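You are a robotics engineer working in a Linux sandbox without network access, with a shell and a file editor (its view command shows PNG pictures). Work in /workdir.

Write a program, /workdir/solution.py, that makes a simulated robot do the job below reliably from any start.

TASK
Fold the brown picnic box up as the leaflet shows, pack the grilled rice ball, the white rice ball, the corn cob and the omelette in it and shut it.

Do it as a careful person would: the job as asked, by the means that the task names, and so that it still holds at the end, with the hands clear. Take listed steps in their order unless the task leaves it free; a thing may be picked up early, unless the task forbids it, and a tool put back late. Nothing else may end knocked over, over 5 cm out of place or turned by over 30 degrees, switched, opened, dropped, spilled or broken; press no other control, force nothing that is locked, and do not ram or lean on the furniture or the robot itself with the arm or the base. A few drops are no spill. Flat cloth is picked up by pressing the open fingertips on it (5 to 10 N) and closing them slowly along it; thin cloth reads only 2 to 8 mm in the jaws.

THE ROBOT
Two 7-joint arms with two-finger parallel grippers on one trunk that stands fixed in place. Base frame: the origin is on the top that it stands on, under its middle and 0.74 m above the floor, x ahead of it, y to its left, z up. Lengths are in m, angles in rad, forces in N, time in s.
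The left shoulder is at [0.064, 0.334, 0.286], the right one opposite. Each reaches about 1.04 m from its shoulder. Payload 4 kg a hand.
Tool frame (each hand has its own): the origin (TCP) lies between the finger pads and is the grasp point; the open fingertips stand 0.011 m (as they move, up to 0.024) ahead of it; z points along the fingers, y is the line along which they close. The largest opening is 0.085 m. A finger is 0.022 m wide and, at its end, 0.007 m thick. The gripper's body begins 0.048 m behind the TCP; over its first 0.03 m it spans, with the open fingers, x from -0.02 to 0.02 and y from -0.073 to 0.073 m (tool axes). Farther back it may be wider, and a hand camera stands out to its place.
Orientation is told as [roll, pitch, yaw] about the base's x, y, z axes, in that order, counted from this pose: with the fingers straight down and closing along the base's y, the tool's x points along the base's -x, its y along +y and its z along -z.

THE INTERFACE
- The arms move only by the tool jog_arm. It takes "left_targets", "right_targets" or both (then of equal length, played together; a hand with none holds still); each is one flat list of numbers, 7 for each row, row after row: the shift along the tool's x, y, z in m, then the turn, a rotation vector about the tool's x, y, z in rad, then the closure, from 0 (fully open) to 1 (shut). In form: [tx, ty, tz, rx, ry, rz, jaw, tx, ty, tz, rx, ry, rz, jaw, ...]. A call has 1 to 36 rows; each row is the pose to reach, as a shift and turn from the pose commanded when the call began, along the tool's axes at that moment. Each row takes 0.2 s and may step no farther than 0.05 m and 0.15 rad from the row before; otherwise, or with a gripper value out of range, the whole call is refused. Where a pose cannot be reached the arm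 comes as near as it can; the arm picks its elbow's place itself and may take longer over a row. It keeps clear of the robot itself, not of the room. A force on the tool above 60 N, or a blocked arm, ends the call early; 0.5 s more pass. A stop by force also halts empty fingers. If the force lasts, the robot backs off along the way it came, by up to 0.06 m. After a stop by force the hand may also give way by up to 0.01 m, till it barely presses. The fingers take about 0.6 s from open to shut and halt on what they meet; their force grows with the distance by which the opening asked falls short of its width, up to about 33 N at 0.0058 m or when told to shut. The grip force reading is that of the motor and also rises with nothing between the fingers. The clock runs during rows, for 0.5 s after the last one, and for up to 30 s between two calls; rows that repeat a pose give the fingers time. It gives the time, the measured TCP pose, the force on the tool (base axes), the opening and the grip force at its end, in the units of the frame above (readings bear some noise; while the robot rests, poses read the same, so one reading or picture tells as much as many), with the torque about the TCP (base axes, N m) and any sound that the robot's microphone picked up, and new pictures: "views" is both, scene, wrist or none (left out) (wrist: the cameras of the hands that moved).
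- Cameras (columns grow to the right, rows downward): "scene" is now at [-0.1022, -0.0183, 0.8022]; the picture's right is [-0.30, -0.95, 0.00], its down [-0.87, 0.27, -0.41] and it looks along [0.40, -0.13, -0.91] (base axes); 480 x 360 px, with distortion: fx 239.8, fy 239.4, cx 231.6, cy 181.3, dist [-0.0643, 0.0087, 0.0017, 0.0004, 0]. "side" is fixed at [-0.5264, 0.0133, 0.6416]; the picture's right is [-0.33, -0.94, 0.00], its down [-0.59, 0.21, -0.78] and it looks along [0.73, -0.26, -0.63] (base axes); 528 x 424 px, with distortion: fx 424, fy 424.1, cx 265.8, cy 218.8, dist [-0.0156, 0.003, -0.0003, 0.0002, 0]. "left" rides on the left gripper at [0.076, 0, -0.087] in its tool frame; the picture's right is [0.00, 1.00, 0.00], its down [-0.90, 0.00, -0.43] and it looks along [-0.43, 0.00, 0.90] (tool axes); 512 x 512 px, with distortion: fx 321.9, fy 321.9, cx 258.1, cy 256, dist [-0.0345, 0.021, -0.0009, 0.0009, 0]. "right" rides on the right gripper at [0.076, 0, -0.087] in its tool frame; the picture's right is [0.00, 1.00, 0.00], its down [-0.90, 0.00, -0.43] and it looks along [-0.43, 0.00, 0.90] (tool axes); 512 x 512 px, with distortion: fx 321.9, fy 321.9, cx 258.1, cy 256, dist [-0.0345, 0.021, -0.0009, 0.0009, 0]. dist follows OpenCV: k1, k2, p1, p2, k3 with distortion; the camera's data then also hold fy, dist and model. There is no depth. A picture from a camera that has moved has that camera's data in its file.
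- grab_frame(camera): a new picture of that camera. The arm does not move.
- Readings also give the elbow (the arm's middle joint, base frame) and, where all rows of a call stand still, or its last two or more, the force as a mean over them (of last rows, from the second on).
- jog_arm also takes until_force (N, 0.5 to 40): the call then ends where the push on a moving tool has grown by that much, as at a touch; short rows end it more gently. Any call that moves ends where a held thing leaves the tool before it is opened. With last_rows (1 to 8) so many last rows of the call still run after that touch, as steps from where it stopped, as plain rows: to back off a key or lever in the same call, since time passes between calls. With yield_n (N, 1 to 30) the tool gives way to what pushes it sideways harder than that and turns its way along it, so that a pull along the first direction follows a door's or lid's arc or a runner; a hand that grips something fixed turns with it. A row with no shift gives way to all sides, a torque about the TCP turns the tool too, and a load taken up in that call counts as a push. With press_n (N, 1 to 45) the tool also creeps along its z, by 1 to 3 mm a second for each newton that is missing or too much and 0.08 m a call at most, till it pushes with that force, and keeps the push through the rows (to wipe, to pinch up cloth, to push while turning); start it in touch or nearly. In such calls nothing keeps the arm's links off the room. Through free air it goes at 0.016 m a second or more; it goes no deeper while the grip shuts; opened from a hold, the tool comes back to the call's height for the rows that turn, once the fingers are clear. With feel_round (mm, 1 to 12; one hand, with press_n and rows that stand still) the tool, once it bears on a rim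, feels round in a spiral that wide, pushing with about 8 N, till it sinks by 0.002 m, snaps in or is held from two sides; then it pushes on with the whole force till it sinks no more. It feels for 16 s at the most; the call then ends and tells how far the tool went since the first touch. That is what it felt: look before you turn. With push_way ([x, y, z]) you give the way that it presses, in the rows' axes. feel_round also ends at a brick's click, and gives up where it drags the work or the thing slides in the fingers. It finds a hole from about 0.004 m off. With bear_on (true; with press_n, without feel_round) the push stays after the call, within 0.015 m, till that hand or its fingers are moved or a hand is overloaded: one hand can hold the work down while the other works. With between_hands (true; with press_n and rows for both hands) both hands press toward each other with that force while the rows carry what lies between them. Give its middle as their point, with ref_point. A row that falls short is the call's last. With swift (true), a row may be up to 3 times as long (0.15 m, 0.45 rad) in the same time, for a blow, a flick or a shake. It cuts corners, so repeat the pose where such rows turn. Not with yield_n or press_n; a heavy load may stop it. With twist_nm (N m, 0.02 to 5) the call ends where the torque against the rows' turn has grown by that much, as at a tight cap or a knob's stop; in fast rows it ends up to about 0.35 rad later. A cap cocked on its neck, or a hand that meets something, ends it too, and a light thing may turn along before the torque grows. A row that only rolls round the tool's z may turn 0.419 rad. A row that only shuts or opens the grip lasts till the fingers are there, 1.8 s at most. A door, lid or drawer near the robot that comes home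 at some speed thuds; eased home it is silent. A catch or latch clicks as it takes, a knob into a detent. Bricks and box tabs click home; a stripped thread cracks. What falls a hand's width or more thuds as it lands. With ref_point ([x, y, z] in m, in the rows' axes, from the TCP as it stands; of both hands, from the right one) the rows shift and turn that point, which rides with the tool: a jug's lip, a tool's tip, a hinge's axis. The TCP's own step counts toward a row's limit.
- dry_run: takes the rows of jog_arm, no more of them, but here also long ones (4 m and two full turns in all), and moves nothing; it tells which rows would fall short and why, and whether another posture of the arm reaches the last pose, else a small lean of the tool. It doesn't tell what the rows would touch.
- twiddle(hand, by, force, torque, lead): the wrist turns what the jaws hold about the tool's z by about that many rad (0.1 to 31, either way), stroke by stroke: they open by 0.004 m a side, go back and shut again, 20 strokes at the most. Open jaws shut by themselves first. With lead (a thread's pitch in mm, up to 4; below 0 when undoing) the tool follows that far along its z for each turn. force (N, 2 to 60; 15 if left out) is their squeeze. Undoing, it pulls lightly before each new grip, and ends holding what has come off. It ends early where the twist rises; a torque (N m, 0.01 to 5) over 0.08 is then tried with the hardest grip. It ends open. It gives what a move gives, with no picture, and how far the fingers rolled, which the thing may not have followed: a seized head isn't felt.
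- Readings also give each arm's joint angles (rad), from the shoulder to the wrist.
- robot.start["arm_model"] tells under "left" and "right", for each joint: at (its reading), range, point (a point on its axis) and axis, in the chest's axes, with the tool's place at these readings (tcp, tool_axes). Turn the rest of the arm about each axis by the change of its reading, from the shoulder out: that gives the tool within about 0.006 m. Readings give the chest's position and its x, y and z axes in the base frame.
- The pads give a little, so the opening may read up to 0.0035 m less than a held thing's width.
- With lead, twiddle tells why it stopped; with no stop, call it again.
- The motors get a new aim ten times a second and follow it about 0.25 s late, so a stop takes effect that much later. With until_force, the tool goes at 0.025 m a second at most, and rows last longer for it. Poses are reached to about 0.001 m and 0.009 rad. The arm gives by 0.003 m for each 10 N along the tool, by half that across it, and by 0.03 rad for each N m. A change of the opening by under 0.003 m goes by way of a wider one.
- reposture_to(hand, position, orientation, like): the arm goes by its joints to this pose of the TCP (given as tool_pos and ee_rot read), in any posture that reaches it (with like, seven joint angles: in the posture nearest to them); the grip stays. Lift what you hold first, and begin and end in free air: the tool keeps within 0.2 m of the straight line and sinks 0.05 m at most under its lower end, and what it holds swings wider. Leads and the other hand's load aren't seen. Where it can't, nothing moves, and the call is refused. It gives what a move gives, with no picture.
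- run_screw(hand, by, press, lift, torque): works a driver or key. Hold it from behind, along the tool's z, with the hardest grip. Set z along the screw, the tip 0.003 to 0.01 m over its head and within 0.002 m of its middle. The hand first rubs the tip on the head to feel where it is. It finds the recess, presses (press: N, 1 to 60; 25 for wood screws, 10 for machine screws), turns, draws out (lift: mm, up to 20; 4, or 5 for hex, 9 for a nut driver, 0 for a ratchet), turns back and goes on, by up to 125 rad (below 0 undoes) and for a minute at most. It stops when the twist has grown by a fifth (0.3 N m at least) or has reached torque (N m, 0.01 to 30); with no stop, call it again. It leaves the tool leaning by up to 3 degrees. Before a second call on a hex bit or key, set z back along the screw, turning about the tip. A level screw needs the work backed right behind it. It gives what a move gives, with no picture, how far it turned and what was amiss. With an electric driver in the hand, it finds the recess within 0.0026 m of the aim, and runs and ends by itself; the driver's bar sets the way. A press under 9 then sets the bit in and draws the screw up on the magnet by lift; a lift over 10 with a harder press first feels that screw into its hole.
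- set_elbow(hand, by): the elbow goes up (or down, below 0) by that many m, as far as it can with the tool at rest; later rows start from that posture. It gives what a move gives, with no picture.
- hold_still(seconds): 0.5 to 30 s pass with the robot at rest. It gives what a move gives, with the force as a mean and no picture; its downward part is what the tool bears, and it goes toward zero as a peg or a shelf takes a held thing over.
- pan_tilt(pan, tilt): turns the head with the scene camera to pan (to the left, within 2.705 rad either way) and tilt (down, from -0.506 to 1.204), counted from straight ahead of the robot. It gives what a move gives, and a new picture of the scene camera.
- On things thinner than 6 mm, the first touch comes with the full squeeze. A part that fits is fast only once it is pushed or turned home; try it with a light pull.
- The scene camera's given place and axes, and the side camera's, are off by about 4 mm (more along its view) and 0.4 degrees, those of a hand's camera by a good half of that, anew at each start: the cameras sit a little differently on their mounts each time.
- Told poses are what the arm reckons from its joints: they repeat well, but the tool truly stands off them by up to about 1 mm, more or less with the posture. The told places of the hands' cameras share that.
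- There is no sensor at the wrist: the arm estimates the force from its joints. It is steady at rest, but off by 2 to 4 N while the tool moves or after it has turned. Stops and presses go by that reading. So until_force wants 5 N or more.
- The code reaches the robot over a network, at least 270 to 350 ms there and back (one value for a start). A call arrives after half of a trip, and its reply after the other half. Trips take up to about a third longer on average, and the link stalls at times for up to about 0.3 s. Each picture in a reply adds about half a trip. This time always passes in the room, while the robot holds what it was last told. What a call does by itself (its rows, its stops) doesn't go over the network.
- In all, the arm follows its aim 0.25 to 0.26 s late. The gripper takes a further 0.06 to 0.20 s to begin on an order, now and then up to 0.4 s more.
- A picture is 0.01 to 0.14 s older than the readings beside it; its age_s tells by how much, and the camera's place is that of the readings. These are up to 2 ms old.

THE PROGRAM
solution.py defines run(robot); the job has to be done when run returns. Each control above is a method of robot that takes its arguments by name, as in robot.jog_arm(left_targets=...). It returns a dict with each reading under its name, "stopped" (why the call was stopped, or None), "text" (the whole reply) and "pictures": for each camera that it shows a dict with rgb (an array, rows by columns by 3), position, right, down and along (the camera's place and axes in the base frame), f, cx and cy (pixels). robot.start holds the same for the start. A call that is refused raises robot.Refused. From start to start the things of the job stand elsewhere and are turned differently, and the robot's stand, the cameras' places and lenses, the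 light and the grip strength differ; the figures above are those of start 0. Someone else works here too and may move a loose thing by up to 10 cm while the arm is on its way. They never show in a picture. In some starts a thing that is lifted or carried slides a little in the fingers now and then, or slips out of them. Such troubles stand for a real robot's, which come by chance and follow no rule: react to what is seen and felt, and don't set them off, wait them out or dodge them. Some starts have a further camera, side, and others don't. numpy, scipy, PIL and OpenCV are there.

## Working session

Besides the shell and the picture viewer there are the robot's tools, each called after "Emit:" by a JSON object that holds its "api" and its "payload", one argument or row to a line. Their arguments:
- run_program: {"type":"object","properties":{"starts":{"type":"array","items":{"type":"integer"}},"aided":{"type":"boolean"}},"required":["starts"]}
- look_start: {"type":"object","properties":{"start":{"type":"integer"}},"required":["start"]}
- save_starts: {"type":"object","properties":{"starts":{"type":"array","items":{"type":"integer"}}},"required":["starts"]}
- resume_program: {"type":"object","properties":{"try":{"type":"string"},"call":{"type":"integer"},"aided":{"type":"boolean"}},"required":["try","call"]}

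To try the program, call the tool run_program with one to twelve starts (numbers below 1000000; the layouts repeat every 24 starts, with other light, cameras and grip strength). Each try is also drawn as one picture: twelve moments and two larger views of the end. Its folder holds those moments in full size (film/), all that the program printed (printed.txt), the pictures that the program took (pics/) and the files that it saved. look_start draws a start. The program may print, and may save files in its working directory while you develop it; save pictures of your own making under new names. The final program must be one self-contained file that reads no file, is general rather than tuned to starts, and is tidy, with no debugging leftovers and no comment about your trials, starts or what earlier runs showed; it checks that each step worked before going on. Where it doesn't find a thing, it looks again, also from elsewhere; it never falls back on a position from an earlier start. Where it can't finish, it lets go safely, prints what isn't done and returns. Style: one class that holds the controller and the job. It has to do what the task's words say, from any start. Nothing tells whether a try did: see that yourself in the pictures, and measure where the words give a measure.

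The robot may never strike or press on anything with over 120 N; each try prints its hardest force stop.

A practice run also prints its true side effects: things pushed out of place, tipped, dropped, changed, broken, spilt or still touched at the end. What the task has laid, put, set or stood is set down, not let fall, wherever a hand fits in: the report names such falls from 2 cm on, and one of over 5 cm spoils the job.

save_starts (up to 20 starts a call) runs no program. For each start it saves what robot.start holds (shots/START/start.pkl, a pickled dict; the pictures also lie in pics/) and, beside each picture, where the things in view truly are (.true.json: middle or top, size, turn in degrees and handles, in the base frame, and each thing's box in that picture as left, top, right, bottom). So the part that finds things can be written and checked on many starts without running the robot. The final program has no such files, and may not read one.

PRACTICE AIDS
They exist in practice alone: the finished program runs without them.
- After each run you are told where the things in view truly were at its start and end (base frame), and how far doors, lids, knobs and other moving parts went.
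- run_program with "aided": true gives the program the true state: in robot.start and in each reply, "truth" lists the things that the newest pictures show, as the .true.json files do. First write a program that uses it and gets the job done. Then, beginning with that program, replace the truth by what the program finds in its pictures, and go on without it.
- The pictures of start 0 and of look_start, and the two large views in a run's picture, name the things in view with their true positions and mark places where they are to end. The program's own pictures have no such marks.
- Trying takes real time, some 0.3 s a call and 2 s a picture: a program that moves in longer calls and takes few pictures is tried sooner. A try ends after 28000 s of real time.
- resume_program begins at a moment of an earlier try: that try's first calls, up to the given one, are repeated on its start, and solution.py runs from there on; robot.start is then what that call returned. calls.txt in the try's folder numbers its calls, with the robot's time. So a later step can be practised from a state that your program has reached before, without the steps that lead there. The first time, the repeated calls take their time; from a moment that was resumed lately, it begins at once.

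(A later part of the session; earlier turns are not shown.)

Emit:
{"api": "run_program", "payload": {
  "starts": [96,97,98,99,101,102,105,106,108,109,110,111],
  "aided": true
}}

```text
start 96: the program ran to its end; ended at 1270 s after 431 calls; force stops 0; side effects: none; picture: runs/067_start96/film.png
truly, at the start (base frame, m): brown picnic box middle [0.175, -0.199, 0.002], turned 53.0 degrees; grilled rice ball middle [0.486, -0.29, 0.025], turned 160.0 degrees; brown picnic box inside top [0.174, -0.198, 0.003], turned 53.0 degrees; white rice ball middle [0.359, -0.392, 0.025], turned 122.0 degrees; corn cob middle [0.425, -0.338, 0.026], turned 130.0 degrees; omelette middle [0.3, -0.441, 0.023], turned 136.0 degrees; leaflet middle [0.3, 0.065, 0.133], turned -48.0 degrees; brown picnic box right front ear middle [0.333, -0.177, 0.002], turned to -0.0 degrees (shut 90.0, open 0.0); brown picnic box right side middle [0.243, -0.109, 0.002], turned to 0.0 degrees (shut 90.0, open 0.0); purple wipes tub middle [0.778, -0.509, 0.286], turned -155.0 degrees; lid middle [0.778, -0.509, 0.341], turned -155.0 degrees; pale serving board middle [0.395, -0.363, 0.006], turned 130.0 degrees; brown picnic box right back ear middle [0.153, -0.043, 0.002], turned to 0.0 degrees (shut 90.0, open 0.0); brown picnic box front wall middle [0.266, -0.266, 0.002], turned to -0.0 degrees (shut 90.0, open 0.0); brown picnic box wall top middle [0.289, -0.284, 0.002], turned to -0.0 degrees (shut 90.0, open 0.0); brown picnic box inner wall middle [0.311, -0.301, 0.002], turned to -0.0 degrees (shut 90.0, open 0.0)
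truly, at the end (base frame, m): brown picnic box middle [0.117, -0.171, 0.002], turned 66.0 degrees; grilled rice ball middle [0.486, -0.29, 0.025], turned 160.0 degrees; brown picnic box inside top [0.116, -0.171, 0.003], turned 66.0 degrees; white rice ball middle [0.359, -0.392, 0.025], turned 122.0 degrees; corn cob middle [0.425, -0.338, 0.026], turned 130.0 degrees; omelette middle [0.3, -0.441, 0.023], turned 136.0 degrees
truly, parts that move: brown picnic box right front ear turns from 90 (shut) to 0 (open) degrees: -0 at the start, -78.9 to 91.4 on the way, 89.6 at the end; brown picnic box right side turns from 90 (shut) to 0 (open) degrees: 0 at the start, 0 to 161.3 on the way, 90.4 at the end; brown picnic box right back ear turns from 90 (shut) to 0 (open) degrees: 0 at the start, -78.8 to 94.2 on the way, 89 at the end; brown picnic box front wall turns from 90 (shut) to 0 (open) degrees: -0 at the start, -0.1 to 90.5 on the way, 89.5 at the end; brown picnic box wall top turns from 90 (shut) to 0 (open) degrees: -0 at the start, -0.6 to 98 on the way, 94.4 at the end; brown picnic box inner wall turns from 90 (shut) to 0 (open) degrees: -0 at the start, -0 to 108.9 on the way, 84.8 at the end; brown picnic box back wall turns from 90 (shut) to 0 (open) degrees: -0 at the start, -0.7 to 1.2 on the way, -0 at the end; brown picnic box right lid wing turns from 90 (shut) to 0 (open) degrees: 0 at the start, 0 to 0.7 on the way, 0.6 at the end
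Trying again: the hands cannot get at the right wing.
Trying again: the hands cannot get at the right wing.
Trying again: the hands cannot get at the right wing.
Trying again: the hands cannot get at the right wing.
Stopped: the hands cannot get at the right wing. Not done: right wing, back, grilled rice ball, white rice ball, corn cob, omelette, lid.
#431 END real 1997

start 97: the program ran to its end; ended at 1897 s after 658 calls; force stops 0; side effects: none; picture: runs/067_start97/film.png
truly, at the start (base frame, m): brown picnic box middle [0.177, -0.175, 0.002], turned 64.0 degrees; grilled rice ball middle [0.447, -0.552, 0.025], turned -1.0 degrees; brown picnic box inside top [0.175, -0.175, 0.003], turned 64.0 degrees; white rice ball middle [0.532, -0.414, 0.025], turned -39.0 degrees; corn cob middle [0.488, -0.487, 0.026], turned -31.0 degrees; omelette middle [0.571, -0.348, 0.023], turned -25.0 degrees; leaflet middle [0.348, 0.077, 0.133], turned -43.0 degrees; pale serving board middle [0.508, -0.454, 0.006], turned -31.0 degrees; brown picnic box right front ear middle [0.327, -0.123, 0.002], turned to -0.0 degrees (shut 90.0, open 0.0); purple wipes tub middle [0.849, -0.58, 0.286], turned -155.0 degrees; brown picnic box inner wall middle [0.33, -0.249, 0.002], turned to -0.0 degrees (shut 90.0, open 0.0); lid middle [0.849, -0.58, 0.341], turned -155.0 degrees; brown picnic box right side middle [0.225, -0.074, 0.002], turned to 0.0 degrees (shut 90.0, open 0.0); brown picnic box wall top middle [0.304, -0.236, 0.002], turned to -0.0 degrees (shut 90.0, open 0.0); brown picnic box left front ear middle [0.23, -0.325, 0.002], turned to -0.0 degrees (shut 90.0, open 0.0); brown picnic box front wall middle [0.278, -0.224, 0.002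], turned to -0.0 degrees (shut 90.0, open 0.0)
truly, at the end (base frame, m): brown picnic box middle [0.274, -0.395, 0.002], turned -35.0 degrees; grilled rice ball middle [0.3, -0.395, 0.016], turned 7.0 degrees; brown picnic box inside top [0.275, -0.393, 0.003], turned -35.0 degrees; white rice ball middle [0.242, -0.369, 0.016], turned -5.0 degrees; corn cob middle [0.225, -0.416, 0.017], turned -3.0 degrees; omelette middle [0.287, -0.445, 0.014], turned -7.0 degrees
truly, parts that move: brown picnic box right front ear turns from 90 (shut) to 0 (open) degrees: -0 at the start, -78.9 to 94.3 on the way, 89.6 at the end; brown picnic box inner wall turns from 90 (shut) to 0 (open) degrees: -0 at the start, -0 to 109.3 on the way, 89 at the end; brown picnic box right side turns from 90 (shut) to 0 (open) degrees: 0 at the start, 0 to 161.1 on the way, 89.1 at the end; brown picnic box wall top turns from 90 (shut) to 0 (open) degrees: -0 at the start, -0.5 to 98.2 on the way, 90.2 at the end; brown picnic box left front ear turns from 90 (shut) to 0 (open) degrees: -0 at the start, -78.7 to 93.2 on the way, 89.6 at the end; brown picnic box front wall turns from 90 (shut) to 0 (open) degrees: -0 at the start, -0.1 to 90.5 on the way, 89.4 at the end; brown picnic box back wall turns from 90 (shut) to 0 (open) degrees: -0 at the start, -1.3 to 90.5 on the way, 62.5 at the end; brown picnic box right back ear turns from 90 (shut) to 0 (open) degrees: 0 at the start, -78.8 to 172 on the way, 172 at the end
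Trying again: the inner wall is caught across the fingers.
Trying again: the left hand was stopped (stopped in row 18 (left hand): the held thing left the tool; the commanded pose is now the measured one).
Trying again: the omelette is not where it was.
Trying again: the lid has not stayed folded.
Trying again: the lid has not stayed folded.
Trying again: there is no clear way for the arms.
Trying again: the box is not where it was.
Stopped: the lid has not stayed folded. Not done: lid.
#658 END real 3013

start 98: the program ran to its end; ended at 1635 s after 622 calls; force stops 0; side effects: none; picture: runs/067_start98/film.png
truly, at the start (base frame, m): brown picnic box middle [0.167, -0.169, 0.002], turned 18.0 degrees; grilled rice ball middle [0.414, -0.471, 0.025], turned 29.0 degrees; brown picnic box inside top [0.167, -0.168, 0.003], turned 18.0 degrees; white rice ball middle [0.421, -0.309, 0.025], turned -9.0 degrees; corn cob middle [0.418, -0.394, 0.026], turned -1.0 degrees; omelette middle [0.422, -0.232, 0.023], turned 5.0 degrees; leaflet middle [0.353, 0.125, 0.133], turned -44.0 degrees; pale serving board middle [0.419, -0.355, 0.006], turned -1.0 degrees; brown picnic box right side middle [0.274, -0.135, 0.002], turned to 0.0 degrees (shut 90.0, open 0.0); brown picnic box right back ear middle [0.24, -0.029, 0.002], turned to 0.0 degrees (shut 90.0, open 0.0); purple wipes tub middle [0.778, -0.509, 0.286], turned -155.0 degrees; lid middle [0.778, -0.509, 0.341], turned -155.0 degrees; brown picnic box inner wall middle [0.219, -0.331, 0.002], turned to -0.0 degrees (shut 90.0, open 0.0); brown picnic box right front ear middle [0.308, -0.242, 0.002], turned to -0.0 degrees (shut 90.0, open 0.0); brown picnic box right lid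 wing middle [0.196, 0.074, 0.002], turned to 0.0 degrees (shut 90.0, open 0.0); brown picnic box wall top middle [0.211, -0.304, 0.002], turned to -0.0 degrees (shut 90.0, open 0.0)
truly, at the end (base frame, m): brown picnic box middle [-0.261, 0.146, 0.002], turned 121.0 degrees; grilled rice ball middle [-0.218, 0.132, 0.016], turned 124.0 degrees; white rice ball middle [-0.268, 0.098, 0.016], turned -57.0 degrees; corn cob middle [-0.312, 0.16, 0.017], turned 2.0 degrees; omelette middle [-0.253, 0.196, 0.014], turned 62.0 degrees
truly, parts that move: brown picnic box right side turns from 90 (shut) to 0 (open) degrees: 0 at the start, 0 to 161.5 on the way, 90.5 at the end; brown picnic box right back ear turns from 90 (shut) to 0 (open) degrees: 0 at the start, -78.9 to 96.8 on the way, 89.5 at the end; brown picnic box inner wall turns from 90 (shut) to 0 (open) degrees: -0 at the start, -0 to 108.7 on the way, 87.5 at the end; brown picnic box right front ear turns from 90 (shut) to 0 (open) degrees: -0 at the start, -78.9 to 90 on the way, 89.6 at the end; brown picnic box right lid wing turns from 90 (shut) to 0 (open) degrees: 0 at the start, 0 to 172 on the way, 102.7 at the end; brown picnic box wall top turns from 90 (shut) to 0 (open) degrees: -0 at the start, -0.4 to 98.8 on the way, 91.7 at the end; brown picnic box back wall turns from 90 (shut) to 0 (open) degrees: -0 at the start, -1.4 to 90.5 on the way, 87.5 at the end; brown picnic box front wall turns from 90 (shut) to 0 (open) degrees: -0 at the start, -0.1 to 90.5 on the way, 89.5 at the end
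#622 END real 2978

start 99: the program ran to its end; ended at 1837 s after 644 calls; force stops 0; side effects: none; picture: runs/067_start99/film.png
truly, at the start (base frame, m): brown picnic box middle [0.035, 0.18, 0.002], turned 0.0 degrees; grilled rice ball middle [0.115, -0.154, 0.025], turned -41.0 degrees; brown picnic box inside top [0.035, 0.181, 0.003], turned 0.0 degrees; white rice ball middle [0.27, -0.104, 0.025], turned -79.0 degrees; corn cob middle [0.189, -0.131, 0.026], turned -71.0 degrees; omelette middle [0.342, -0.079, 0.023], turned -65.0 degrees; leaflet middle [0.419, 0.227, 0.133], turned -99.0 degrees; purple wipes tub middle [0.34, -0.56, 0.286], turned 160.0 degrees; pale serving board middle [0.226, -0.119, 0.006], turned -71.0 degrees; lid middle [0.34, -0.56, 0.341], turned 160.0 degrees; brown picnic box right side middle [0.148, 0.18, 0.002], turned to 0.0 degrees (shut 90.0, open 0.0); brown picnic box right front ear middle [0.147, 0.067, 0.002], turned to -0.0 degrees (shut 90.0, open 0.0)
truly, at the end (base frame, m): brown picnic box middle [0.285, 0.609, 0.002], turned 94.0 degrees; grilled rice ball middle [0.251, 0.573, 0.016], turned 4.0 degrees; brown picnic box inside top [0.284, 0.609, 0.003], turned 94.0 degrees; white rice ball middle [0.326, 0.574, 0.016], turned -86.0 degrees; corn cob middle [0.247, 0.645, 0.017], turned -56.0 degrees; omelette middle [0.316, 0.649, 0.014], turned -27.0 degrees; lid middle [0.34, -0.56, 0.341], turned 160.0 degrees; purple wipes tub middle [0.34, -0.56, 0.286], turned 160.0 degrees
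truly, parts that move: brown picnic box right side turns from 90 (shut) to 0 (open) degrees: 0 at the start, 0 to 161.3 on the way, 89.9 at the end; brown picnic box right front ear turns from 90 (shut) to 0 (open) degrees: -0 at the start, -78.9 to 104.1 on the way, 89.6 at the end; brown picnic box front wall turns from 90 (shut) to 0 (open) degrees: -0 at the start, -0 to 90.4 on the way, 89.4 at the end; brown picnic box wall top turns from 90 (shut) to 0 (open) degrees: -0 at the start, -0.4 to 98.4 on the way, 88.5 at the end; brown picnic box right back ear turns from 90 (shut) to 0 (open) degrees: 0 at the start, -78.9 to 92.6 on the way, 89.2 at the end; brown picnic box inner wall turns from 90 (shut) to 0 (open) degrees: -0 at the start, -0 to 110.1 on the way, 90.7 at the end; brown picnic box back wall turns from 90 (shut) to 0 (open) degrees: -0 at the start, -0.6 to 90.5 on the way, 87.6 at the end; brown picnic box left front ear turns from 90 (shut) to 0 (open) degrees: -0 at the start, -78.9 to 90.4 on the way, 89.6 at the end
#644 END real 3195

start 101: the program ran to its end; ended at 1086 s after 416 calls; force stops 0; side effects: none; picture: runs/067_start101/film.png
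truly, at the start (base frame, m): brown picnic box middle [0.32, -0.366, 0.002], turned 67.0 degrees; grilled rice ball middle [0.591, -0.538, 0.025], turned 5.0 degrees; brown picnic box inside top [0.318, -0.365, 0.003], turned 67.0 degrees; white rice ball middle [0.662, -0.392, 0.025], turned -33.0 degrees; corn cob middle [0.626, -0.469, 0.026], turned -25.0 degrees; omelette middle [0.693, -0.322, 0.023], turned -19.0 degrees; leaflet middle [0.484, -0.069, 0.133], turned -47.0 degrees; brown picnic box left front ear middle [0.38, -0.513, 0.002], turned to -0.0 degrees (shut 90.0, open 0.0); brown picnic box right side middle [0.363, -0.262, 0.002], turned to 0.0 degrees (shut 90.0, open 0.0); brown picnic box right front ear middle [0.467, -0.306, 0.002], turned to -0.0 degrees (shut 90.0, open 0.0); brown picnic box inner wall middle [0.476, -0.431, 0.002], turned to -0.0 degrees (shut 90.0, open 0.0); brown picnic box right back ear middle [0.26, -0.219, 0.002], turned to 0.0 degrees (shut 90.0, open 0.0); brown picnic box wall top middle [0.45, -0.42, 0.002], turned to -0.0 degrees (shut 90.0, open 0.0); brown picnic box front wall middle [0.423, -0.409, 0.002], turned to -0.0 degrees (shut 90.0, open 0.0); brown picnic box left side middle [0.276, -0.469, 0.002], turned to 0.0 degrees (shut 90.0, open 0.0); pale serving board middle [0.642, -0.433, 0.006], turned -25.0 degrees
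truly, at the end (base frame, m): brown picnic box middle [0.418, -0.369, 0.002], turned 137.0 degrees; grilled rice ball middle [0.41, -0.315, 0.016], turned 17.0 degrees; brown picnic box inside top [0.417, -0.37, 0.003], turned 137.0 degrees; white rice ball middle [0.47, -0.366, 0.016], turned -43.0 degrees; corn cob middle [0.421, -0.422, 0.017], turned -13.0 degrees; omelette middle [0.365, -0.371, 0.014], turned -13.0 degrees
truly, parts that move: brown picnic box left front ear turns from 90 (shut) to 0 (open) degrees: -0 at the start, -78.9 to 94.6 on the way, 89.6 at the end; brown picnic box right side turns from 90 (shut) to 0 (open) degrees: 0 at the start, 0 to 161.3 on the way, 91.4 at the end; brown picnic box right front ear turns from 90 (shut) to 0 (open) degrees: -0 at the start, -78.8 to 98.4 on the way, 89.6 at the end; brown picnic box inner wall turns from 90 (shut) to 0 (open) degrees: -0 at the start, -0 to 108.6 on the way, 87.8 at the end; brown picnic box right back ear turns from 90 (shut) to 0 (open) degrees: 0 at the start, -78.9 to 91.4 on the way, 89.5 at the end; brown picnic box wall top turns from 90 (shut) to 0 (open) degrees: -0 at the start, -0.6 to 98.1 on the way, 91.4 at the end; brown picnic box front wall turns from 90 (shut) to 0 (open) degrees: -0 at the start, -0.1 to 90.5 on the way, 89.5 at the end; brown picnic box left side turns from 90 (shut) to 0 (open) degrees: 0 at the start, 0 to 161.2 on the way, 90.6 at the end
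#416 END real 1579

start 102: the program ran to its end; ended at 1686 s after 608 calls; force stops 0; side effects: none; picture: runs/067_start102/film.png
truly, at the start (base frame, m): brown picnic box middle [0.162, 0.138, 0.002], turned -177.0 degrees; grilled rice ball middle [-0.004, 0.585, 0.025], turned -81.0 degrees; brown picnic box inside top [0.162, 0.136, 0.003], turned -177.0 degrees; white rice ball middle [0.146, 0.525, 0.025], turned -119.0 degrees; corn cob middle [0.067, 0.556, 0.026], turned -111.0 degrees; omelette middle [0.218, 0.498, 0.023], turned -105.0 degrees; purple wipes tub middle [-0.09, 0.91, 0.286], turned -20.0 degrees; lid middle [-0.09, 0.91, 0.341], turned -20.0 degrees; pale serving board middle [0.103, 0.542, 0.006], turned -111.0 degrees; brown picnic box left back ear middle [0.279, 0.032, 0.002], turned to 0.0 degrees (shut 90.0, open 0.0); brown picnic box left side middle [0.274, 0.143, 0.002], turned to 0.0 degrees (shut 90.0, open 0.0); brown picnic box left lid wing middle [0.275, -0.079, 0.002], turned to 0.0 degrees (shut 90.0, open 0.0); brown picnic box back wall middle [0.168, 0.026, 0.002], turned to -0.0 degrees (shut 90.0, open 0.0); brown picnic box lid middle [0.173, -0.081, 0.002], turned to 0.0 degrees (shut 90.0, open 0.0); brown picnic box left front ear middle [0.269, 0.256, 0.002], turned to -0.0 degrees (shut 90.0, open 0.0); brown picnic box lid flap middle [0.178, -0.183, 0.002], turned to 0.0 degrees (shut 90.0, open 0.0)
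truly, at the end (base frame, m): brown picnic box middle [-0.035, 0.16, 0.002], turned -92.0 degrees; grilled rice ball middle [0.01, 0.124, 0.016], turned 67.0 degrees; brown picnic box inside top [-0.033, 0.159, 0.003], turned -92.0 degrees; white rice ball middle [-0.063, 0.192, 0.016], turned 178.0 degrees; corn cob middle [-0.065, 0.115, 0.017], turned -123.0 degrees; omelette middle [0.011, 0.194, 0.014], turned 148.0 degrees
truly, parts that move: brown picnic box left back ear turns from 90 (shut) to 0 (open) degrees: 0 at the start, -76.6 to 98.1 on the way, 89.4 at the end; brown picnic box left side turns from 90 (shut) to 0 (open) degrees: 0 at the start, 0 to 160.3 on the way, 90 at the end; brown picnic box left lid wing turns from 90 (shut) to 0 (open) degrees: 0 at the start, 0 to 172 on the way, 102.5 at the end; brown picnic box back wall turns from 90 (shut) to 0 (open) degrees: -0 at the start, -0.6 to 90.5 on the way, 46.8 at the end; brown picnic box lid turns from 90 (shut) to 0 (open) degrees: 0 at the start, -0.9 to 85.7 on the way, 47.9 at the end; brown picnic box left front ear turns from 90 (shut) to 0 (open) degrees: -0 at the start, -76.7 to 92.2 on the way, 89.6 at the end; brown picnic box lid flap turns from 90 (shut) to 0 (open) degrees: 0 at the start, 0 to 172 on the way, 49.9 at the end; brown picnic box inner wall turns from 90 (shut) to 0 (open) degrees: -0 at the start, -0 to 109.5 on the way, 91.4 at the end
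Trying again: the lid has not stayed folded.
Trying again: the lid has not stayed folded.
Trying again: there is no clear way for the arms.
Trying again: the box is not where it was.
Stopped: there is no clear way for the arms. Not done: lid.
#608 END real 2645

start 105: the program ran to its end; ended at 1853 s after 655 calls; force stops 0; side effects: none; picture: runs/067_start105/film.png
truly, at the start (base frame, m): brown picnic box middle [0.1, -0.126, 0.002], turned 145.0 degrees; grilled rice ball middle [0.317, 0.017, 0.025], turned 76.0 degrees; brown picnic box inside top [0.099, -0.128, 0.003], turned 145.0 degrees; white rice ball middle [0.202, 0.132, 0.025], turned 38.0 degrees; corn cob middle [0.263, 0.072, 0.026], turned 46.0 degrees; omelette middle [0.146, 0.184, 0.023], turned 52.0 degrees; purple wipes tub middle [0.368, 0.495, 0.286], turned -65.0 degrees; lid middle [0.368, 0.495, 0.341], turned -65.0 degrees; brown picnic box left front ear middle [0.257, -0.098, 0.002], turned to -0.0 degrees (shut 90.0, open 0.0); pale serving board middle [0.235, 0.099, 0.006], turned 46.0 degrees; brown picnic box left side middle [0.193, -0.19, 0.002], turned to 0.0 degrees (shut 90.0, open 0.0); brown picnic box wall top middle [0.181, -0.01, 0.002], turned to -0.0 degrees (shut 90.0, open 0.0); brown picnic box inner wall middle [0.197, 0.013, 0.002], turned to -0.0 degrees (shut 90.0, open 0.0); brown picnic box front wall middle [0.165, -0.034, 0.002], turned to -0.0 degrees (shut 90.0, open 0.0); brown picnic box left back ear middle [0.129, -0.282, 0.002], turned to 0.0 degrees (shut 90.0, open 0.0)
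truly, at the end (base frame, m): brown picnic box middle [-0.276, -0.407, 0.002], turned -110.0 degrees; grilled rice ball middle [-0.325, -0.434, 0.016], turned 129.0 degrees; brown picnic box inside top [-0.275, -0.407, 0.003], turned -110.0 degrees; white rice ball middle [-0.255, -0.461, 0.016], turned -167.0 degrees; corn cob middle [-0.295, -0.359, 0.017], turned 159.0 degrees; omelette middle [-0.23, -0.385, 0.014], turned -141.0 degrees; purple wipes tub middle [0.368, 0.495, 0.286], turned -65.0 degrees
truly, parts that move: brown picnic box left front ear turns from 90 (shut) to 0 (open) degrees: -0 at the start, -78.9 to 104.1 on the way, 89.6 at the end; brown picnic box left side turns from 90 (shut) to 0 (open) degrees: 0 at the start, 0 to 161 on the way, 89.9 at the end; brown picnic box wall top turns from 90 (shut) to 0 (open) degrees: -0 at the start, -0.8 to 98.1 on the way, 92.5 at the end; brown picnic box inner wall turns from 90 (shut) to 0 (open) degrees: -0 at the start, -0 to 108.8 on the way, 86.7 at the end; brown picnic box front wall turns from 90 (shut) to 0 (open) degrees: -0 at the start, -0.1 to 90.4 on the way, 89.5 at the end; brown picnic box left back ear turns from 90 (shut) to 0 (open) degrees: 0 at the start, -78.8 to 94.6 on the way, 89.6 at the end; brown picnic box right front ear turns from 90 (shut) to 0 (open) degrees: -0 at the start, -78.9 to 101.3 on the way, 89.6 at the end; brown picnic box right side turns from 90 (shut) to 0 (open) degrees: 0 at the start, 0 to 161.3 on the way, 89.6 at the end
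Trying again: there is no clear way for the arms.
Trying again: there is no clear way for the arms.
Trying again: there is no clear way for the arms.
Trying again: there is no clear way for the arms.
Trying again: there is no clear way for the arms.
#655 END real 2878

start 106: the program ran to its end; ended at 1572 s after 575 calls; force stops 0; side effects: none; picture: runs/067_start106/film.png
truly, at the start (base frame, m): brown picnic box middle [0.053, 0.155, 0.002], turned -2.0 degrees; grilled rice ball middle [0.038, -0.168, 0.025], turned -52.0 degrees; brown picnic box inside top [0.053, 0.156, 0.003], turned -2.0 degrees; white rice ball middle [0.199, -0.149, 0.025], turned -90.0 degrees; corn cob middle [0.115, -0.16, 0.026], turned -82.0 degrees; omelette middle [0.275, -0.138, 0.023], turned -76.0 degrees; lid middle [0.34, -0.56, 0.341], turned 160.0 degrees; purple wipes tub middle [0.34, -0.56, 0.286], turned 160.0 degrees; leaflet middle [0.455, 0.243, 0.133], turned -98.0 degrees
truly, at the end (base frame, m): brown picnic box middle [0.187, 0.107, 0.002], turned -13.0 degrees; grilled rice ball middle [0.223, 0.069, 0.016], turned -104.0 degrees; brown picnic box inside top [0.187, 0.108, 0.003], turned -13.0 degrees; white rice ball middle [0.148, 0.084, 0.016], turned -103.0 degrees; corn cob middle [0.232, 0.135, 0.017], turned -104.0 degrees; omelette middle [0.159, 0.152, 0.014], turned 107.0 degrees; lid middle [0.34, -0.56, 0.341], turned 160.0 degrees; purple wipes tub middle [0.34, -0.56, 0.286], turned 160.0 degrees; leaflet middle [0.455, 0.243, 0.133], turned -98.0 degrees
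truly, parts that move: brown picnic box right front ear turns from 90 (shut) to 0 (open) degrees: -0 at the start, -76.7 to 89.9 on the way, 89.6 at the end; brown picnic box right side turns from 90 (shut) to 0 (open) degrees: 0 at the start, 0 to 160.3 on the way, 89.9 at the end; brown picnic box inner wall turns from 90 (shut) to 0 (open) degrees: -0 at the start, -0 to 109.6 on the way, 91.2 at the end; brown picnic box front wall turns from 90 (shut) to 0 (open) degrees: -0 at the start, -0.6 to 90.4 on the way, 89.4 at the end; brown picnic box right back ear turns from 90 (shut) to 0 (open) degrees: 0 at the start, -76.6 to 94.8 on the way, 89.5 at the end; brown picnic box left front ear turns from 90 (shut) to 0 (open) degrees: -0 at the start, -78.9 to 89.9 on the way, 89.6 at the end; brown picnic box back wall turns from 90 (shut) to 0 (open) degrees: -0 at the start, -1.3 to 90.5 on the way, 87.5 at the end; brown picnic box left side turns from 90 (shut) to 0 (open) degrees: 0 at the start, 0 to 161.3 on the way, 91.3 at the end
Trying again: the right hand was stopped (stopped in row 3 (right hand): the held thing left the tool; the commanded pose is now the measured one).
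#575 END real 2351

start 108: the program ran to its end; ended at 1531 s after 550 calls; force stops 1, the hardest at 60 N; side effects: none; picture: runs/067_start108/film.png
truly, at the start (base frame, m): brown picnic box middle [0.233, -0.206, 0.002], turned 54.0 degrees; grilled rice ball middle [0.313, -0.549, 0.025], turned -6.0 degrees; brown picnic box inside top [0.232, -0.205, 0.003], turned 54.0 degrees; white rice ball middle [0.41, -0.42, 0.025], turned -44.0 degrees; corn cob middle [0.36, -0.488, 0.026], turned -36.0 degrees; omelette middle [0.455, -0.357, 0.023], turned -30.0 degrees; leaflet middle [0.385, 0.072, 0.133], turned -47.0 degrees; pale serving board middle [0.383, -0.457, 0.006], turned -36.0 degrees; brown picnic box right side middle [0.299, -0.115, 0.002], turned to 0.0 degrees (shut 90.0, open 0.0); brown picnic box right front ear middle [0.39, -0.181, 0.002], turned to -0.0 degrees (shut 90.0, open 0.0); brown picnic box right back ear middle [0.208, -0.049, 0.002], turned to 0.0 degrees (shut 90.0, open 0.0); brown picnic box front wall middle [0.324, -0.272, 0.002], turned to -0.0 degrees (shut 90.0, open 0.0); brown picnic box inner wall middle [0.37, -0.305, 0.002], turned to -0.0 degrees (shut 90.0, open 0.0); brown picnic box back wall middle [0.142, -0.14, 0.002], turned to -0.0 degrees (shut 90.0, open 0.0); brown picnic box wall top middle [0.347, -0.289, 0.002], turned to -0.0 degrees (shut 90.0, open 0.0); purple wipes tub middle [0.849, -0.58, 0.286], turned -155.0 degrees
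truly, at the end (base frame, m): brown picnic box middle [0.235, -0.137, 0.002], turned 105.0 degrees; grilled rice ball middle [0.208, -0.179, 0.016], turned 15.0 degrees; brown picnic box inside top [0.233, -0.138, 0.003], turned 105.0 degrees; white rice ball middle [0.258, -0.086, 0.016], turned -15.0 degrees; corn cob middle [0.278, -0.164, 0.017], turned -44.0 degrees; omelette middle [0.187, -0.11, 0.014], turned -15.0 degrees
truly, parts that move: brown picnic box right side turns from 90 (shut) to 0 (open) degrees: 0 at the start, 0 to 161 on the way, 90 at the end; brown picnic box right front ear turns from 90 (shut) to 0 (open) degrees: -0 at the start, -78.8 to 91.9 on the way, 89.6 at the end; brown picnic box right back ear turns from 90 (shut) to 0 (open) degrees: 0 at the start, -78.7 to 91.7 on the way, 89.5 at the end; brown picnic box front wall turns from 90 (shut) to 0 (open) degrees: -0 at the start, -0.1 to 90.5 on the way, 89.4 at the end; brown picnic box inner wall turns from 90 (shut) to 0 (open) degrees: -0 at the start, -0 to 108.3 on the way, 90.2 at the end; brown picnic box back wall turns from 90 (shut) to 0 (open) degrees: -0 at the start, -0.4 to 90.5 on the way, 87.5 at the end; brown picnic box wall top turns from 90 (shut) to 0 (open) degrees: -0 at the start, -0.6 to 97.5 on the way, 89 at the end; brown picnic box right lid wing turns from 90 (shut) to 0 (open) degrees: 0 at the start, 0 to 172 on the way, 102.7 at the end
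Trying again: the right hand was stopped (stopped in row 14 (left hand): the force on the tool passed its limit at 60 N (the readings are from after the stop); the commanded pose is now the measured one).
Trying again: the omelette is not to be seen where it was.
#550 END real 2352

start 109: the program ran to its end; ended at 1292 s after 484 calls; force stops 0; side effects: none; picture: runs/067_start109/film.png
truly, at the start (base frame, m): brown picnic box middle [0.288, -0.327, 0.002], turned 54.0 degrees; grilled rice ball middle [0.429, -0.551, 0.025], turned -38.0 degrees; brown picnic box inside top [0.286, -0.326, 0.003], turned 54.0 degrees; white rice ball middle [0.58, -0.493, 0.025], turned -76.0 degrees; corn cob middle [0.501, -0.524, 0.026], turned -68.0 degrees; omelette middle [0.651, -0.464, 0.023], turned -62.0 degrees; pale serving board middle [0.537, -0.51, 0.006], turned -68.0 degrees; leaflet middle [0.383, 0.0, 0.133], turned -48.0 degrees; brown picnic box inner wall middle [0.425, -0.427, 0.002], turned to -0.0 degrees (shut 90.0, open 0.0); brown picnic box wall top middle [0.402, -0.411, 0.002], turned to -0.0 degrees (shut 90.0, open 0.0); brown picnic box left front ear middle [0.313, -0.484, 0.002], turned to -0.0 degrees (shut 90.0, open 0.0); brown picnic box front wall middle [0.378, -0.394, 0.002], turned to -0.0 degrees (shut 90.0, open 0.0); brown picnic box right front ear middle [0.445, -0.303, 0.002], turned to -0.0 degrees (shut 90.0, open 0.0); brown picnic box left side middle [0.222, -0.418, 0.002], turned to 0.0 degrees (shut 90.0, open 0.0); brown picnic box right side middle [0.354, -0.237, 0.002], turned to 0.0 degrees (shut 90.0, open 0.0); brown picnic box right back ear middle [0.264, -0.171, 0.002], turned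 to 0.0 degrees (shut 90.0, open 0.0)
truly, at the end (base frame, m): brown picnic box middle [0.379, -0.383, 0.002], turned -66.0 degrees; grilled rice ball middle [0.334, -0.365, 0.016], turned 25.0 degrees; brown picnic box inside top [0.381, -0.382, 0.003], turned -66.0 degrees; white rice ball middle [0.425, -0.396, 0.016], turned 24.0 degrees; corn cob middle [0.399, -0.334, 0.017], turned -66.0 degrees; omelette middle [0.367, -0.431, 0.014], turned -35.0 degrees
truly, parts that move: brown picnic box inner wall turns from 90 (shut) to 0 (open) degrees: -0 at the start, -0 to 108.5 on the way, 89 at the end; brown picnic box wall top turns from 90 (shut) to 0 (open) degrees: -0 at the start, -0.7 to 98.1 on the way, 90.2 at the end; brown picnic box left front ear turns from 90 (shut) to 0 (open) degrees: -0 at the start, -75.7 to 91.7 on the way, 89.6 at the end; brown picnic box front wall turns from 90 (shut) to 0 (open) degrees: -0 at the start, -0.2 to 90.5 on the way, 89.4 at the end; brown picnic box right front ear turns from 90 (shut) to 0 (open) degrees: -0 at the start, -78.9 to 93.8 on the way, 89.6 at the end; brown picnic box left side turns from 90 (shut) to 0 (open) degrees: 0 at the start, 0 to 160.8 on the way, 90.5 at the end; brown picnic box right side turns from 90 (shut) to 0 (open) degrees: 0 at the start, 0 to 161.2 on the way, 90 at the end; brown picnic box right back ear turns from 90 (shut) to 0 (open) degrees: 0 at the start, -78.9 to 94.1 on the way, 89.5 at the end
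#484 END real 1998

start 110: the program ran to its end; ended at 1603 s after 548 calls; force stops 0; side effects: none; picture: runs/067_start110/film.png
truly, at the start (base frame, m): brown picnic box middle [0.028, -0.163, 0.002], turned -8.0 degrees; grilled rice ball middle [0.371, -0.582, 0.025], turned 74.0 degrees; brown picnic box inside top [0.028, -0.161, 0.003], turned -8.0 degrees; white rice ball middle [0.261, -0.463, 0.025], turned 36.0 degrees; corn cob middle [0.319, -0.525, 0.026], turned 44.0 degrees; omelette middle [0.207, -0.408, 0.023], turned 50.0 degrees; lid middle [0.34, -0.86, 0.341], turned 160.0 degrees; purple wipes tub middle [0.34, -0.86, 0.286], turned 160.0 degrees; leaflet middle [0.408, -0.105, 0.133], turned -94.0 degrees; pale serving board middle [0.292, -0.497, 0.006], turned 44.0 degrees
truly, at the end (base frame, m): brown picnic box middle [0.225, 0.082, 0.004], turned -135.0 degrees; grilled rice ball middle [0.346, -0.616, 0.025], turned 70.0 degrees; brown picnic box inside top [0.226, 0.081, 0.005], turned -135.0 degrees; white rice ball middle [0.243, -0.491, 0.025], turned 32.0 degrees; corn cob middle [0.298, -0.556, 0.026], turned 40.0 degrees; omelette middle [0.193, -0.432, 0.023], turned 46.0 degrees; lid middle [0.34, -0.86, 0.341], turned 160.0 degrees; purple wipes tub middle [0.34, -0.86, 0.286], turned 160.0 degrees; tissue box lid middle [0.755, 0.561, 0.438], turned 95.0 degrees; wooden tissue box middle [0.755, 0.561, 0.409], turned 95.0 degrees
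truly, parts that move: brown picnic box right back ear turns from 90 (shut) to 0 (open) degrees: 0 at the start, -78.3 to 89.6 on the way, 88.5 at the end; brown picnic box right lid wing turns from 90 (shut) to 0 (open) degrees: 0 at the start, 0 to 0.6 on the way, 0.6 at the end; brown picnic box right side turns from 90 (shut) to 0 (open) degrees: 0 at the start, 0 to 160.9 on the way, 91.3 at the end; brown picnic box right front ear turns from 90 (shut) to 0 (open) degrees: -0 at the start, -78.4 to 90.9 on the way, 88.8 at the end; brown picnic box back wall turns from 90 (shut) to 0 (open) degrees: -0 at the start, -19.8 to 1.4 on the way, -6 at the end; brown picnic box lid turns from 90 (shut) to 0 (open) degrees: 0 at the start, -0.2 to 28.9 on the way, 6.2 at the end; brown picnic box front wall turns from 90 (shut) to 0 (open) degrees: -0 at the start, -0.1 to 90.5 on the way, 50 at the end; brown picnic box wall top turns from 90 (shut) to 0 (open) degrees: -0 at the start, -2.3 to 97.8 on the way, 31.5 at the end
Trying again: the inner wall is caught across the fingers.
Trying again: the inner wall is caught across the fingers.
Trying again: the inner wall is caught across the fingers.
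Trying again: the inner wall is caught across the fingers.
Stopped: the box cannot be made out. Not done: front, right wing, left wing, flap, back, grilled rice ball, white rice ball, corn cob, omelette, lid.
#548 END real 2704

start 111: the program ran to its end; ended at 1661 s after 557 calls; force stops 0; side effects: none; picture: runs/067_start111/film.png
truly, at the start (base frame, m): brown picnic box middle [0.244, -0.25, 0.002], turned 47.0 degrees; grilled rice ball middle [0.575, -0.385, 0.025], turned 173.0 degrees; brown picnic box inside top [0.243, -0.249, 0.003], turned 47.0 degrees; white rice ball middle [0.474, -0.512, 0.025], turned 135.0 degrees; corn cob middle [0.526, -0.445, 0.026], turned 143.0 degrees; omelette middle [0.428, -0.574, 0.023], turned 149.0 degrees; leaflet middle [0.32, 0.055, 0.133], turned -40.0 degrees; pale serving board middle [0.503, -0.476, 0.006], turned 143.0 degrees; brown picnic box right side middle [0.321, -0.168, 0.002], turned to 0.0 degrees (shut 90.0, open 0.0); brown picnic box right back ear middle [0.239, -0.092, 0.002], turned to 0.0 degrees (shut 90.0, open 0.0); brown picnic box right front ear middle [0.403, -0.245, 0.002], turned to -0.0 degrees (shut 90.0, open 0.0); brown picnic box inner wall middle [0.368, -0.366, 0.002], turned to -0.0 degrees (shut 90.0, open 0.0); brown picnic box wall top middle [0.347, -0.346, 0.002], turned to -0.0 degrees (shut 90.0, open 0.0); brown picnic box right lid wing middle [0.151, -0.023, 0.002], turned to 0.0 degrees (shut 90.0, open 0.0); brown picnic box back wall middle [0.162, -0.173, 0.002], turned to -0.0 degrees (shut 90.0, open 0.0); brown picnic box front wall middle [0.326, -0.326, 0.002], turned to -0.0 degrees (shut 90.0, open 0.0)
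truly, at the end (base frame, m): brown picnic box middle [0.374, -0.243, 0.002], turned 139.0 degrees; grilled rice ball middle [0.373, -0.297, 0.016], turned 108.0 degrees; brown picnic box inside top [0.373, -0.244, 0.003], turned 139.0 degrees; white rice ball middle [0.321, -0.244, 0.016], turned 49.0 degrees; corn cob middle [0.426, -0.244, 0.017], turned 79.0 degrees; omelette middle [0.368, -0.194, 0.014], turned 109.0 degrees; brown picnic box lid flap middle [0.336, -0.286, 0.205], turned to 62.4 degrees (shut 90.0, open 0.0); brown picnic box left lid wing middle [0.381, -0.353, 0.119], turned to 102.6 degrees (shut 90.0, open 0.0)
truly, parts that move: brown picnic box right side turns from 90 (shut) to 0 (open) degrees: 0 at the start, 0 to 160.4 on the way, 90.3 at the end; brown picnic box right back ear turns from 90 (shut) to 0 (open) degrees: 0 at the start, -76.9 to 90.1 on the way, 89.1 at the end; brown picnic box right front ear turns from 90 (shut) to 0 (open) degrees: -0 at the start, -77 to 91.1 on the way, 89.6 at the end; brown picnic box inner wall turns from 90 (shut) to 0 (open) degrees: -0 at the start, -0 to 108.9 on the way, 89.9 at the end; brown picnic box wall top turns from 90 (shut) to 0 (open) degrees: -0 at the start, -0.6 to 98.6 on the way, 89.3 at the end; brown picnic box right lid wing turns from 90 (shut) to 0 (open) degrees: 0 at the start, 0 to 172 on the way, 102.6 at the end; brown picnic box back wall turns from 90 (shut) to 0 (open) degrees: -0 at the start, -1 to 90.5 on the way, 51.7 at the end; brown picnic box front wall turns from 90 (shut) to 0 (open) degrees: -0 at the start, -0.2 to 90.5 on the way, 89.4 at the end
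Trying again: the corn cob is not where it was.
Trying again: the lid has not stayed folded.
Trying again: the hands cannot get at the lid.
Trying again: the hands cannot get at the lid.
Trying again: the box cannot be made out.
Stopped: the hands cannot get at the lid. Not done: lid.
#557 END real 4813
```

```bash
cd /workdir; cp -r src src_067; for s in 97 102 111; do echo == $s; grep -n -A40 " BACK " runs/067_start$s/log.txt | grep -v "  w[0-9]" | head -4 | cut -c1-230;  grep -A30 -m1 " LID " runs/067_start$s/log.txt | head -8| cut -c1-330; done
```

```text
== 97
68:#390 BACK 0.7 l(-22,295)z(0.5,0.3)x(0.9,-0.2) r(41,-83)z(-0.2,-0.0)x(1.0,0.0) at(254.4,-415.0,-47.5) t1855
69-#402   r39 FIRM slr m0.78 s123 d1.1 moved(-1,0,0.2) err(0,0,-0.1) 
70-#403 TROUBLE the left hand was stopped (stopped in row 18 (left hand): the held thing left the tool; the commanded pose is now the measured one) 403:STOP  the held thing left the tool; the comma
71-#409 SURVEY
#541 LID 0.7 r(0,301)z(-0.2,-0.0)x(-0.0,-1.0) l(-0,32)z(0.3,-0.5)x(0.1,0.9) at(251.9,-418.3,-47.6) t2507
#547   r62 FIRM sr m0.71 s83 d1.3 moved(0,0,-0.0) err(1,1,0.1) 
#569   r63 loose slr m0.45 s37 d1.6 [86,143 m0.77 l62] [88 m0.77 l2] / rslr m0.49 s65 d1.4 [82,144 m0.64 l34] [88 m0.64 l7] moved(2,-5,-0.1) err(0,-11,-0.5) back=82 flap=68 lid=50
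#569 TROUBLE the lid has not stayed folded
#572 LID 0.8 r(0,-1)z(-0.5,0.0)x(-0.0,-1.0) l(-40,32)z(0.2,-0.3)x(0.0,1.0) at(249.1,-423.3,-47.7) t2662
#577   r64 FIRM sr m0.53 s24 d1.3 moved(-0,-0,-0.0) err(0,-0,0.0) back=51 flap=68 lid=50
#599   r65 loose slr m0.35 s-2 d2.0 [55,136 m0.72 l6] [88 m0.72 l11] / rslr m0.43 s17 d1.6 [47,119 m0.70 l101] [0 m0.72 l29] moved(1,15,12.6) err(1,1,0.2) back=45 lbe=106 lid=74
#599 TROUBLE the lid has not stayed folded
== 102
56:#360 BACK 0.3 r(30,296)z(-0.0,0.3)x(1.0,-0.0) l(-41,-83)z(0.2,0.0)x(-1.0,0.0) at(174.9,-77.5,-1.4) t1523
57-#373   r34 FIRM slr m0.72 s125 d1.0 moved(0,1,-0.0) err(-1,1,-0.1) 
58-#383   r35 loose slr m0.71 s247 d1.4 [35,34 m0.71 l96] [59 m0.71 l34] moved(0,1,0.0) err(-0,2,-0.1) 
59-#383 SHIFT 5 to (217.6,22.6,26.6) t1647
#480 LID 0.6 r(0,300)z(-0.2,0.0)x(-0.0,-1.0) l(-0,32)z(0.3,-0.5)x(0.1,0.9) at(189.6,149.6,-85.7) t1986
#490   r56 FIRM slr m0.69 s85 d1.3 moved(-0,-0,0.0) err(-0,1,-0.1) 
#511   r57 loose slr m0.33 s-14 d2.3 [91,147 m0.55 l39] [64 m0.72 l20] / rslr m0.39 s4 d2.1 [83,149 m0.51 l35] [47 m0.56 l5] moved(-1,-86,-2.7) err(1,-11,0.3) back=84 lid=48
#511 TROUBLE the lid has not stayed folded
#514 LID 0.6 r(0,-10)z(0.0,0.0)x(-0.0,-1.0) l(40,32)z(-0.5,-0.3)x(-0.1,1.0) at(103.5,144.4,-88.4) t2171
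#519   r58 FIRM slr m0.58 s15 d1.4 moved(-0,0,-0.0) err(1,1,0.2) back=51 lid=48
#539   r59 loose slr m0.49 s21 d3.0 [39,86 m0.72 l80] [88 m0.72 l6] / rslr m0.51 s47 d2.6 [39,83 m0.61 l99] [54 m0.64 l1] moved(-46,-99,-19.5) err(1,2,0.0) back=39 lid=46
#539 TROUBLE the lid has not stayed folded
== 111
58:#322 BACK 0.2 r(-26,300)z(0.2,-0.0)x(-1.0,-0.0) l(45,-83)z(0.0,0.0)x(-1.0,-0.0) at(223.4,-235.7,-164.8) t1494
59-#333   r36 FIRM slr m0.71 s100 d1.2 moved(-0,0,-0.0) err(-0,-1,-0.1) 
60-#343   r37 loose slr m0.65 s177 d1.9 [34,34 m0.68 l194] [53 m0.70 l29] moved(1,0,0.1) err(0,-0,0.1) 
61-#343 GRB 0.7 r(-296,229)z(0.2,0.1)x(-0.8,-0.6)  at(223.0,-236.3,-164.7) t1562
#442 LID 0.7 r(-0,300)z(0.5,0.0)x(0.0,1.0) l(40,32)z(-0.3,-0.2)x(-0.0,1.0) at(349.9,-263.8,139.4) t1801
#451   r58 FIRM sr m0.77 s63 d1.3 moved(0,0,-0.1) err(0,-1,0.0) 
#472   r59 loose slr m0.40 s12 d1.9 [86,154 m0.80 l32] [51 m0.85 l4] / lslr m0.35 s-5 d2.3 [82,155 m0.60 l25] [112 m0.63 l9] moved(-0,-36,0.5) err(5,-16,3.1) back=84 flap=50 lid=52
#472 TROUBLE the lid has not stayed folded
#475 TROUBLE the hands cannot get at the lid
#477 SURVEY
#495   r60 loose lrssss m0.52 s23 d2.2 moved(-5,1,-0.6) err(-0,-3,0.7) back=52 flap=50 lid=52
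#498   r61 grb ok m0.56 sh1.00 z3 h26 err(-1,-1,5.0) tilt 0 in(-37.5,40.3,93.7)
```

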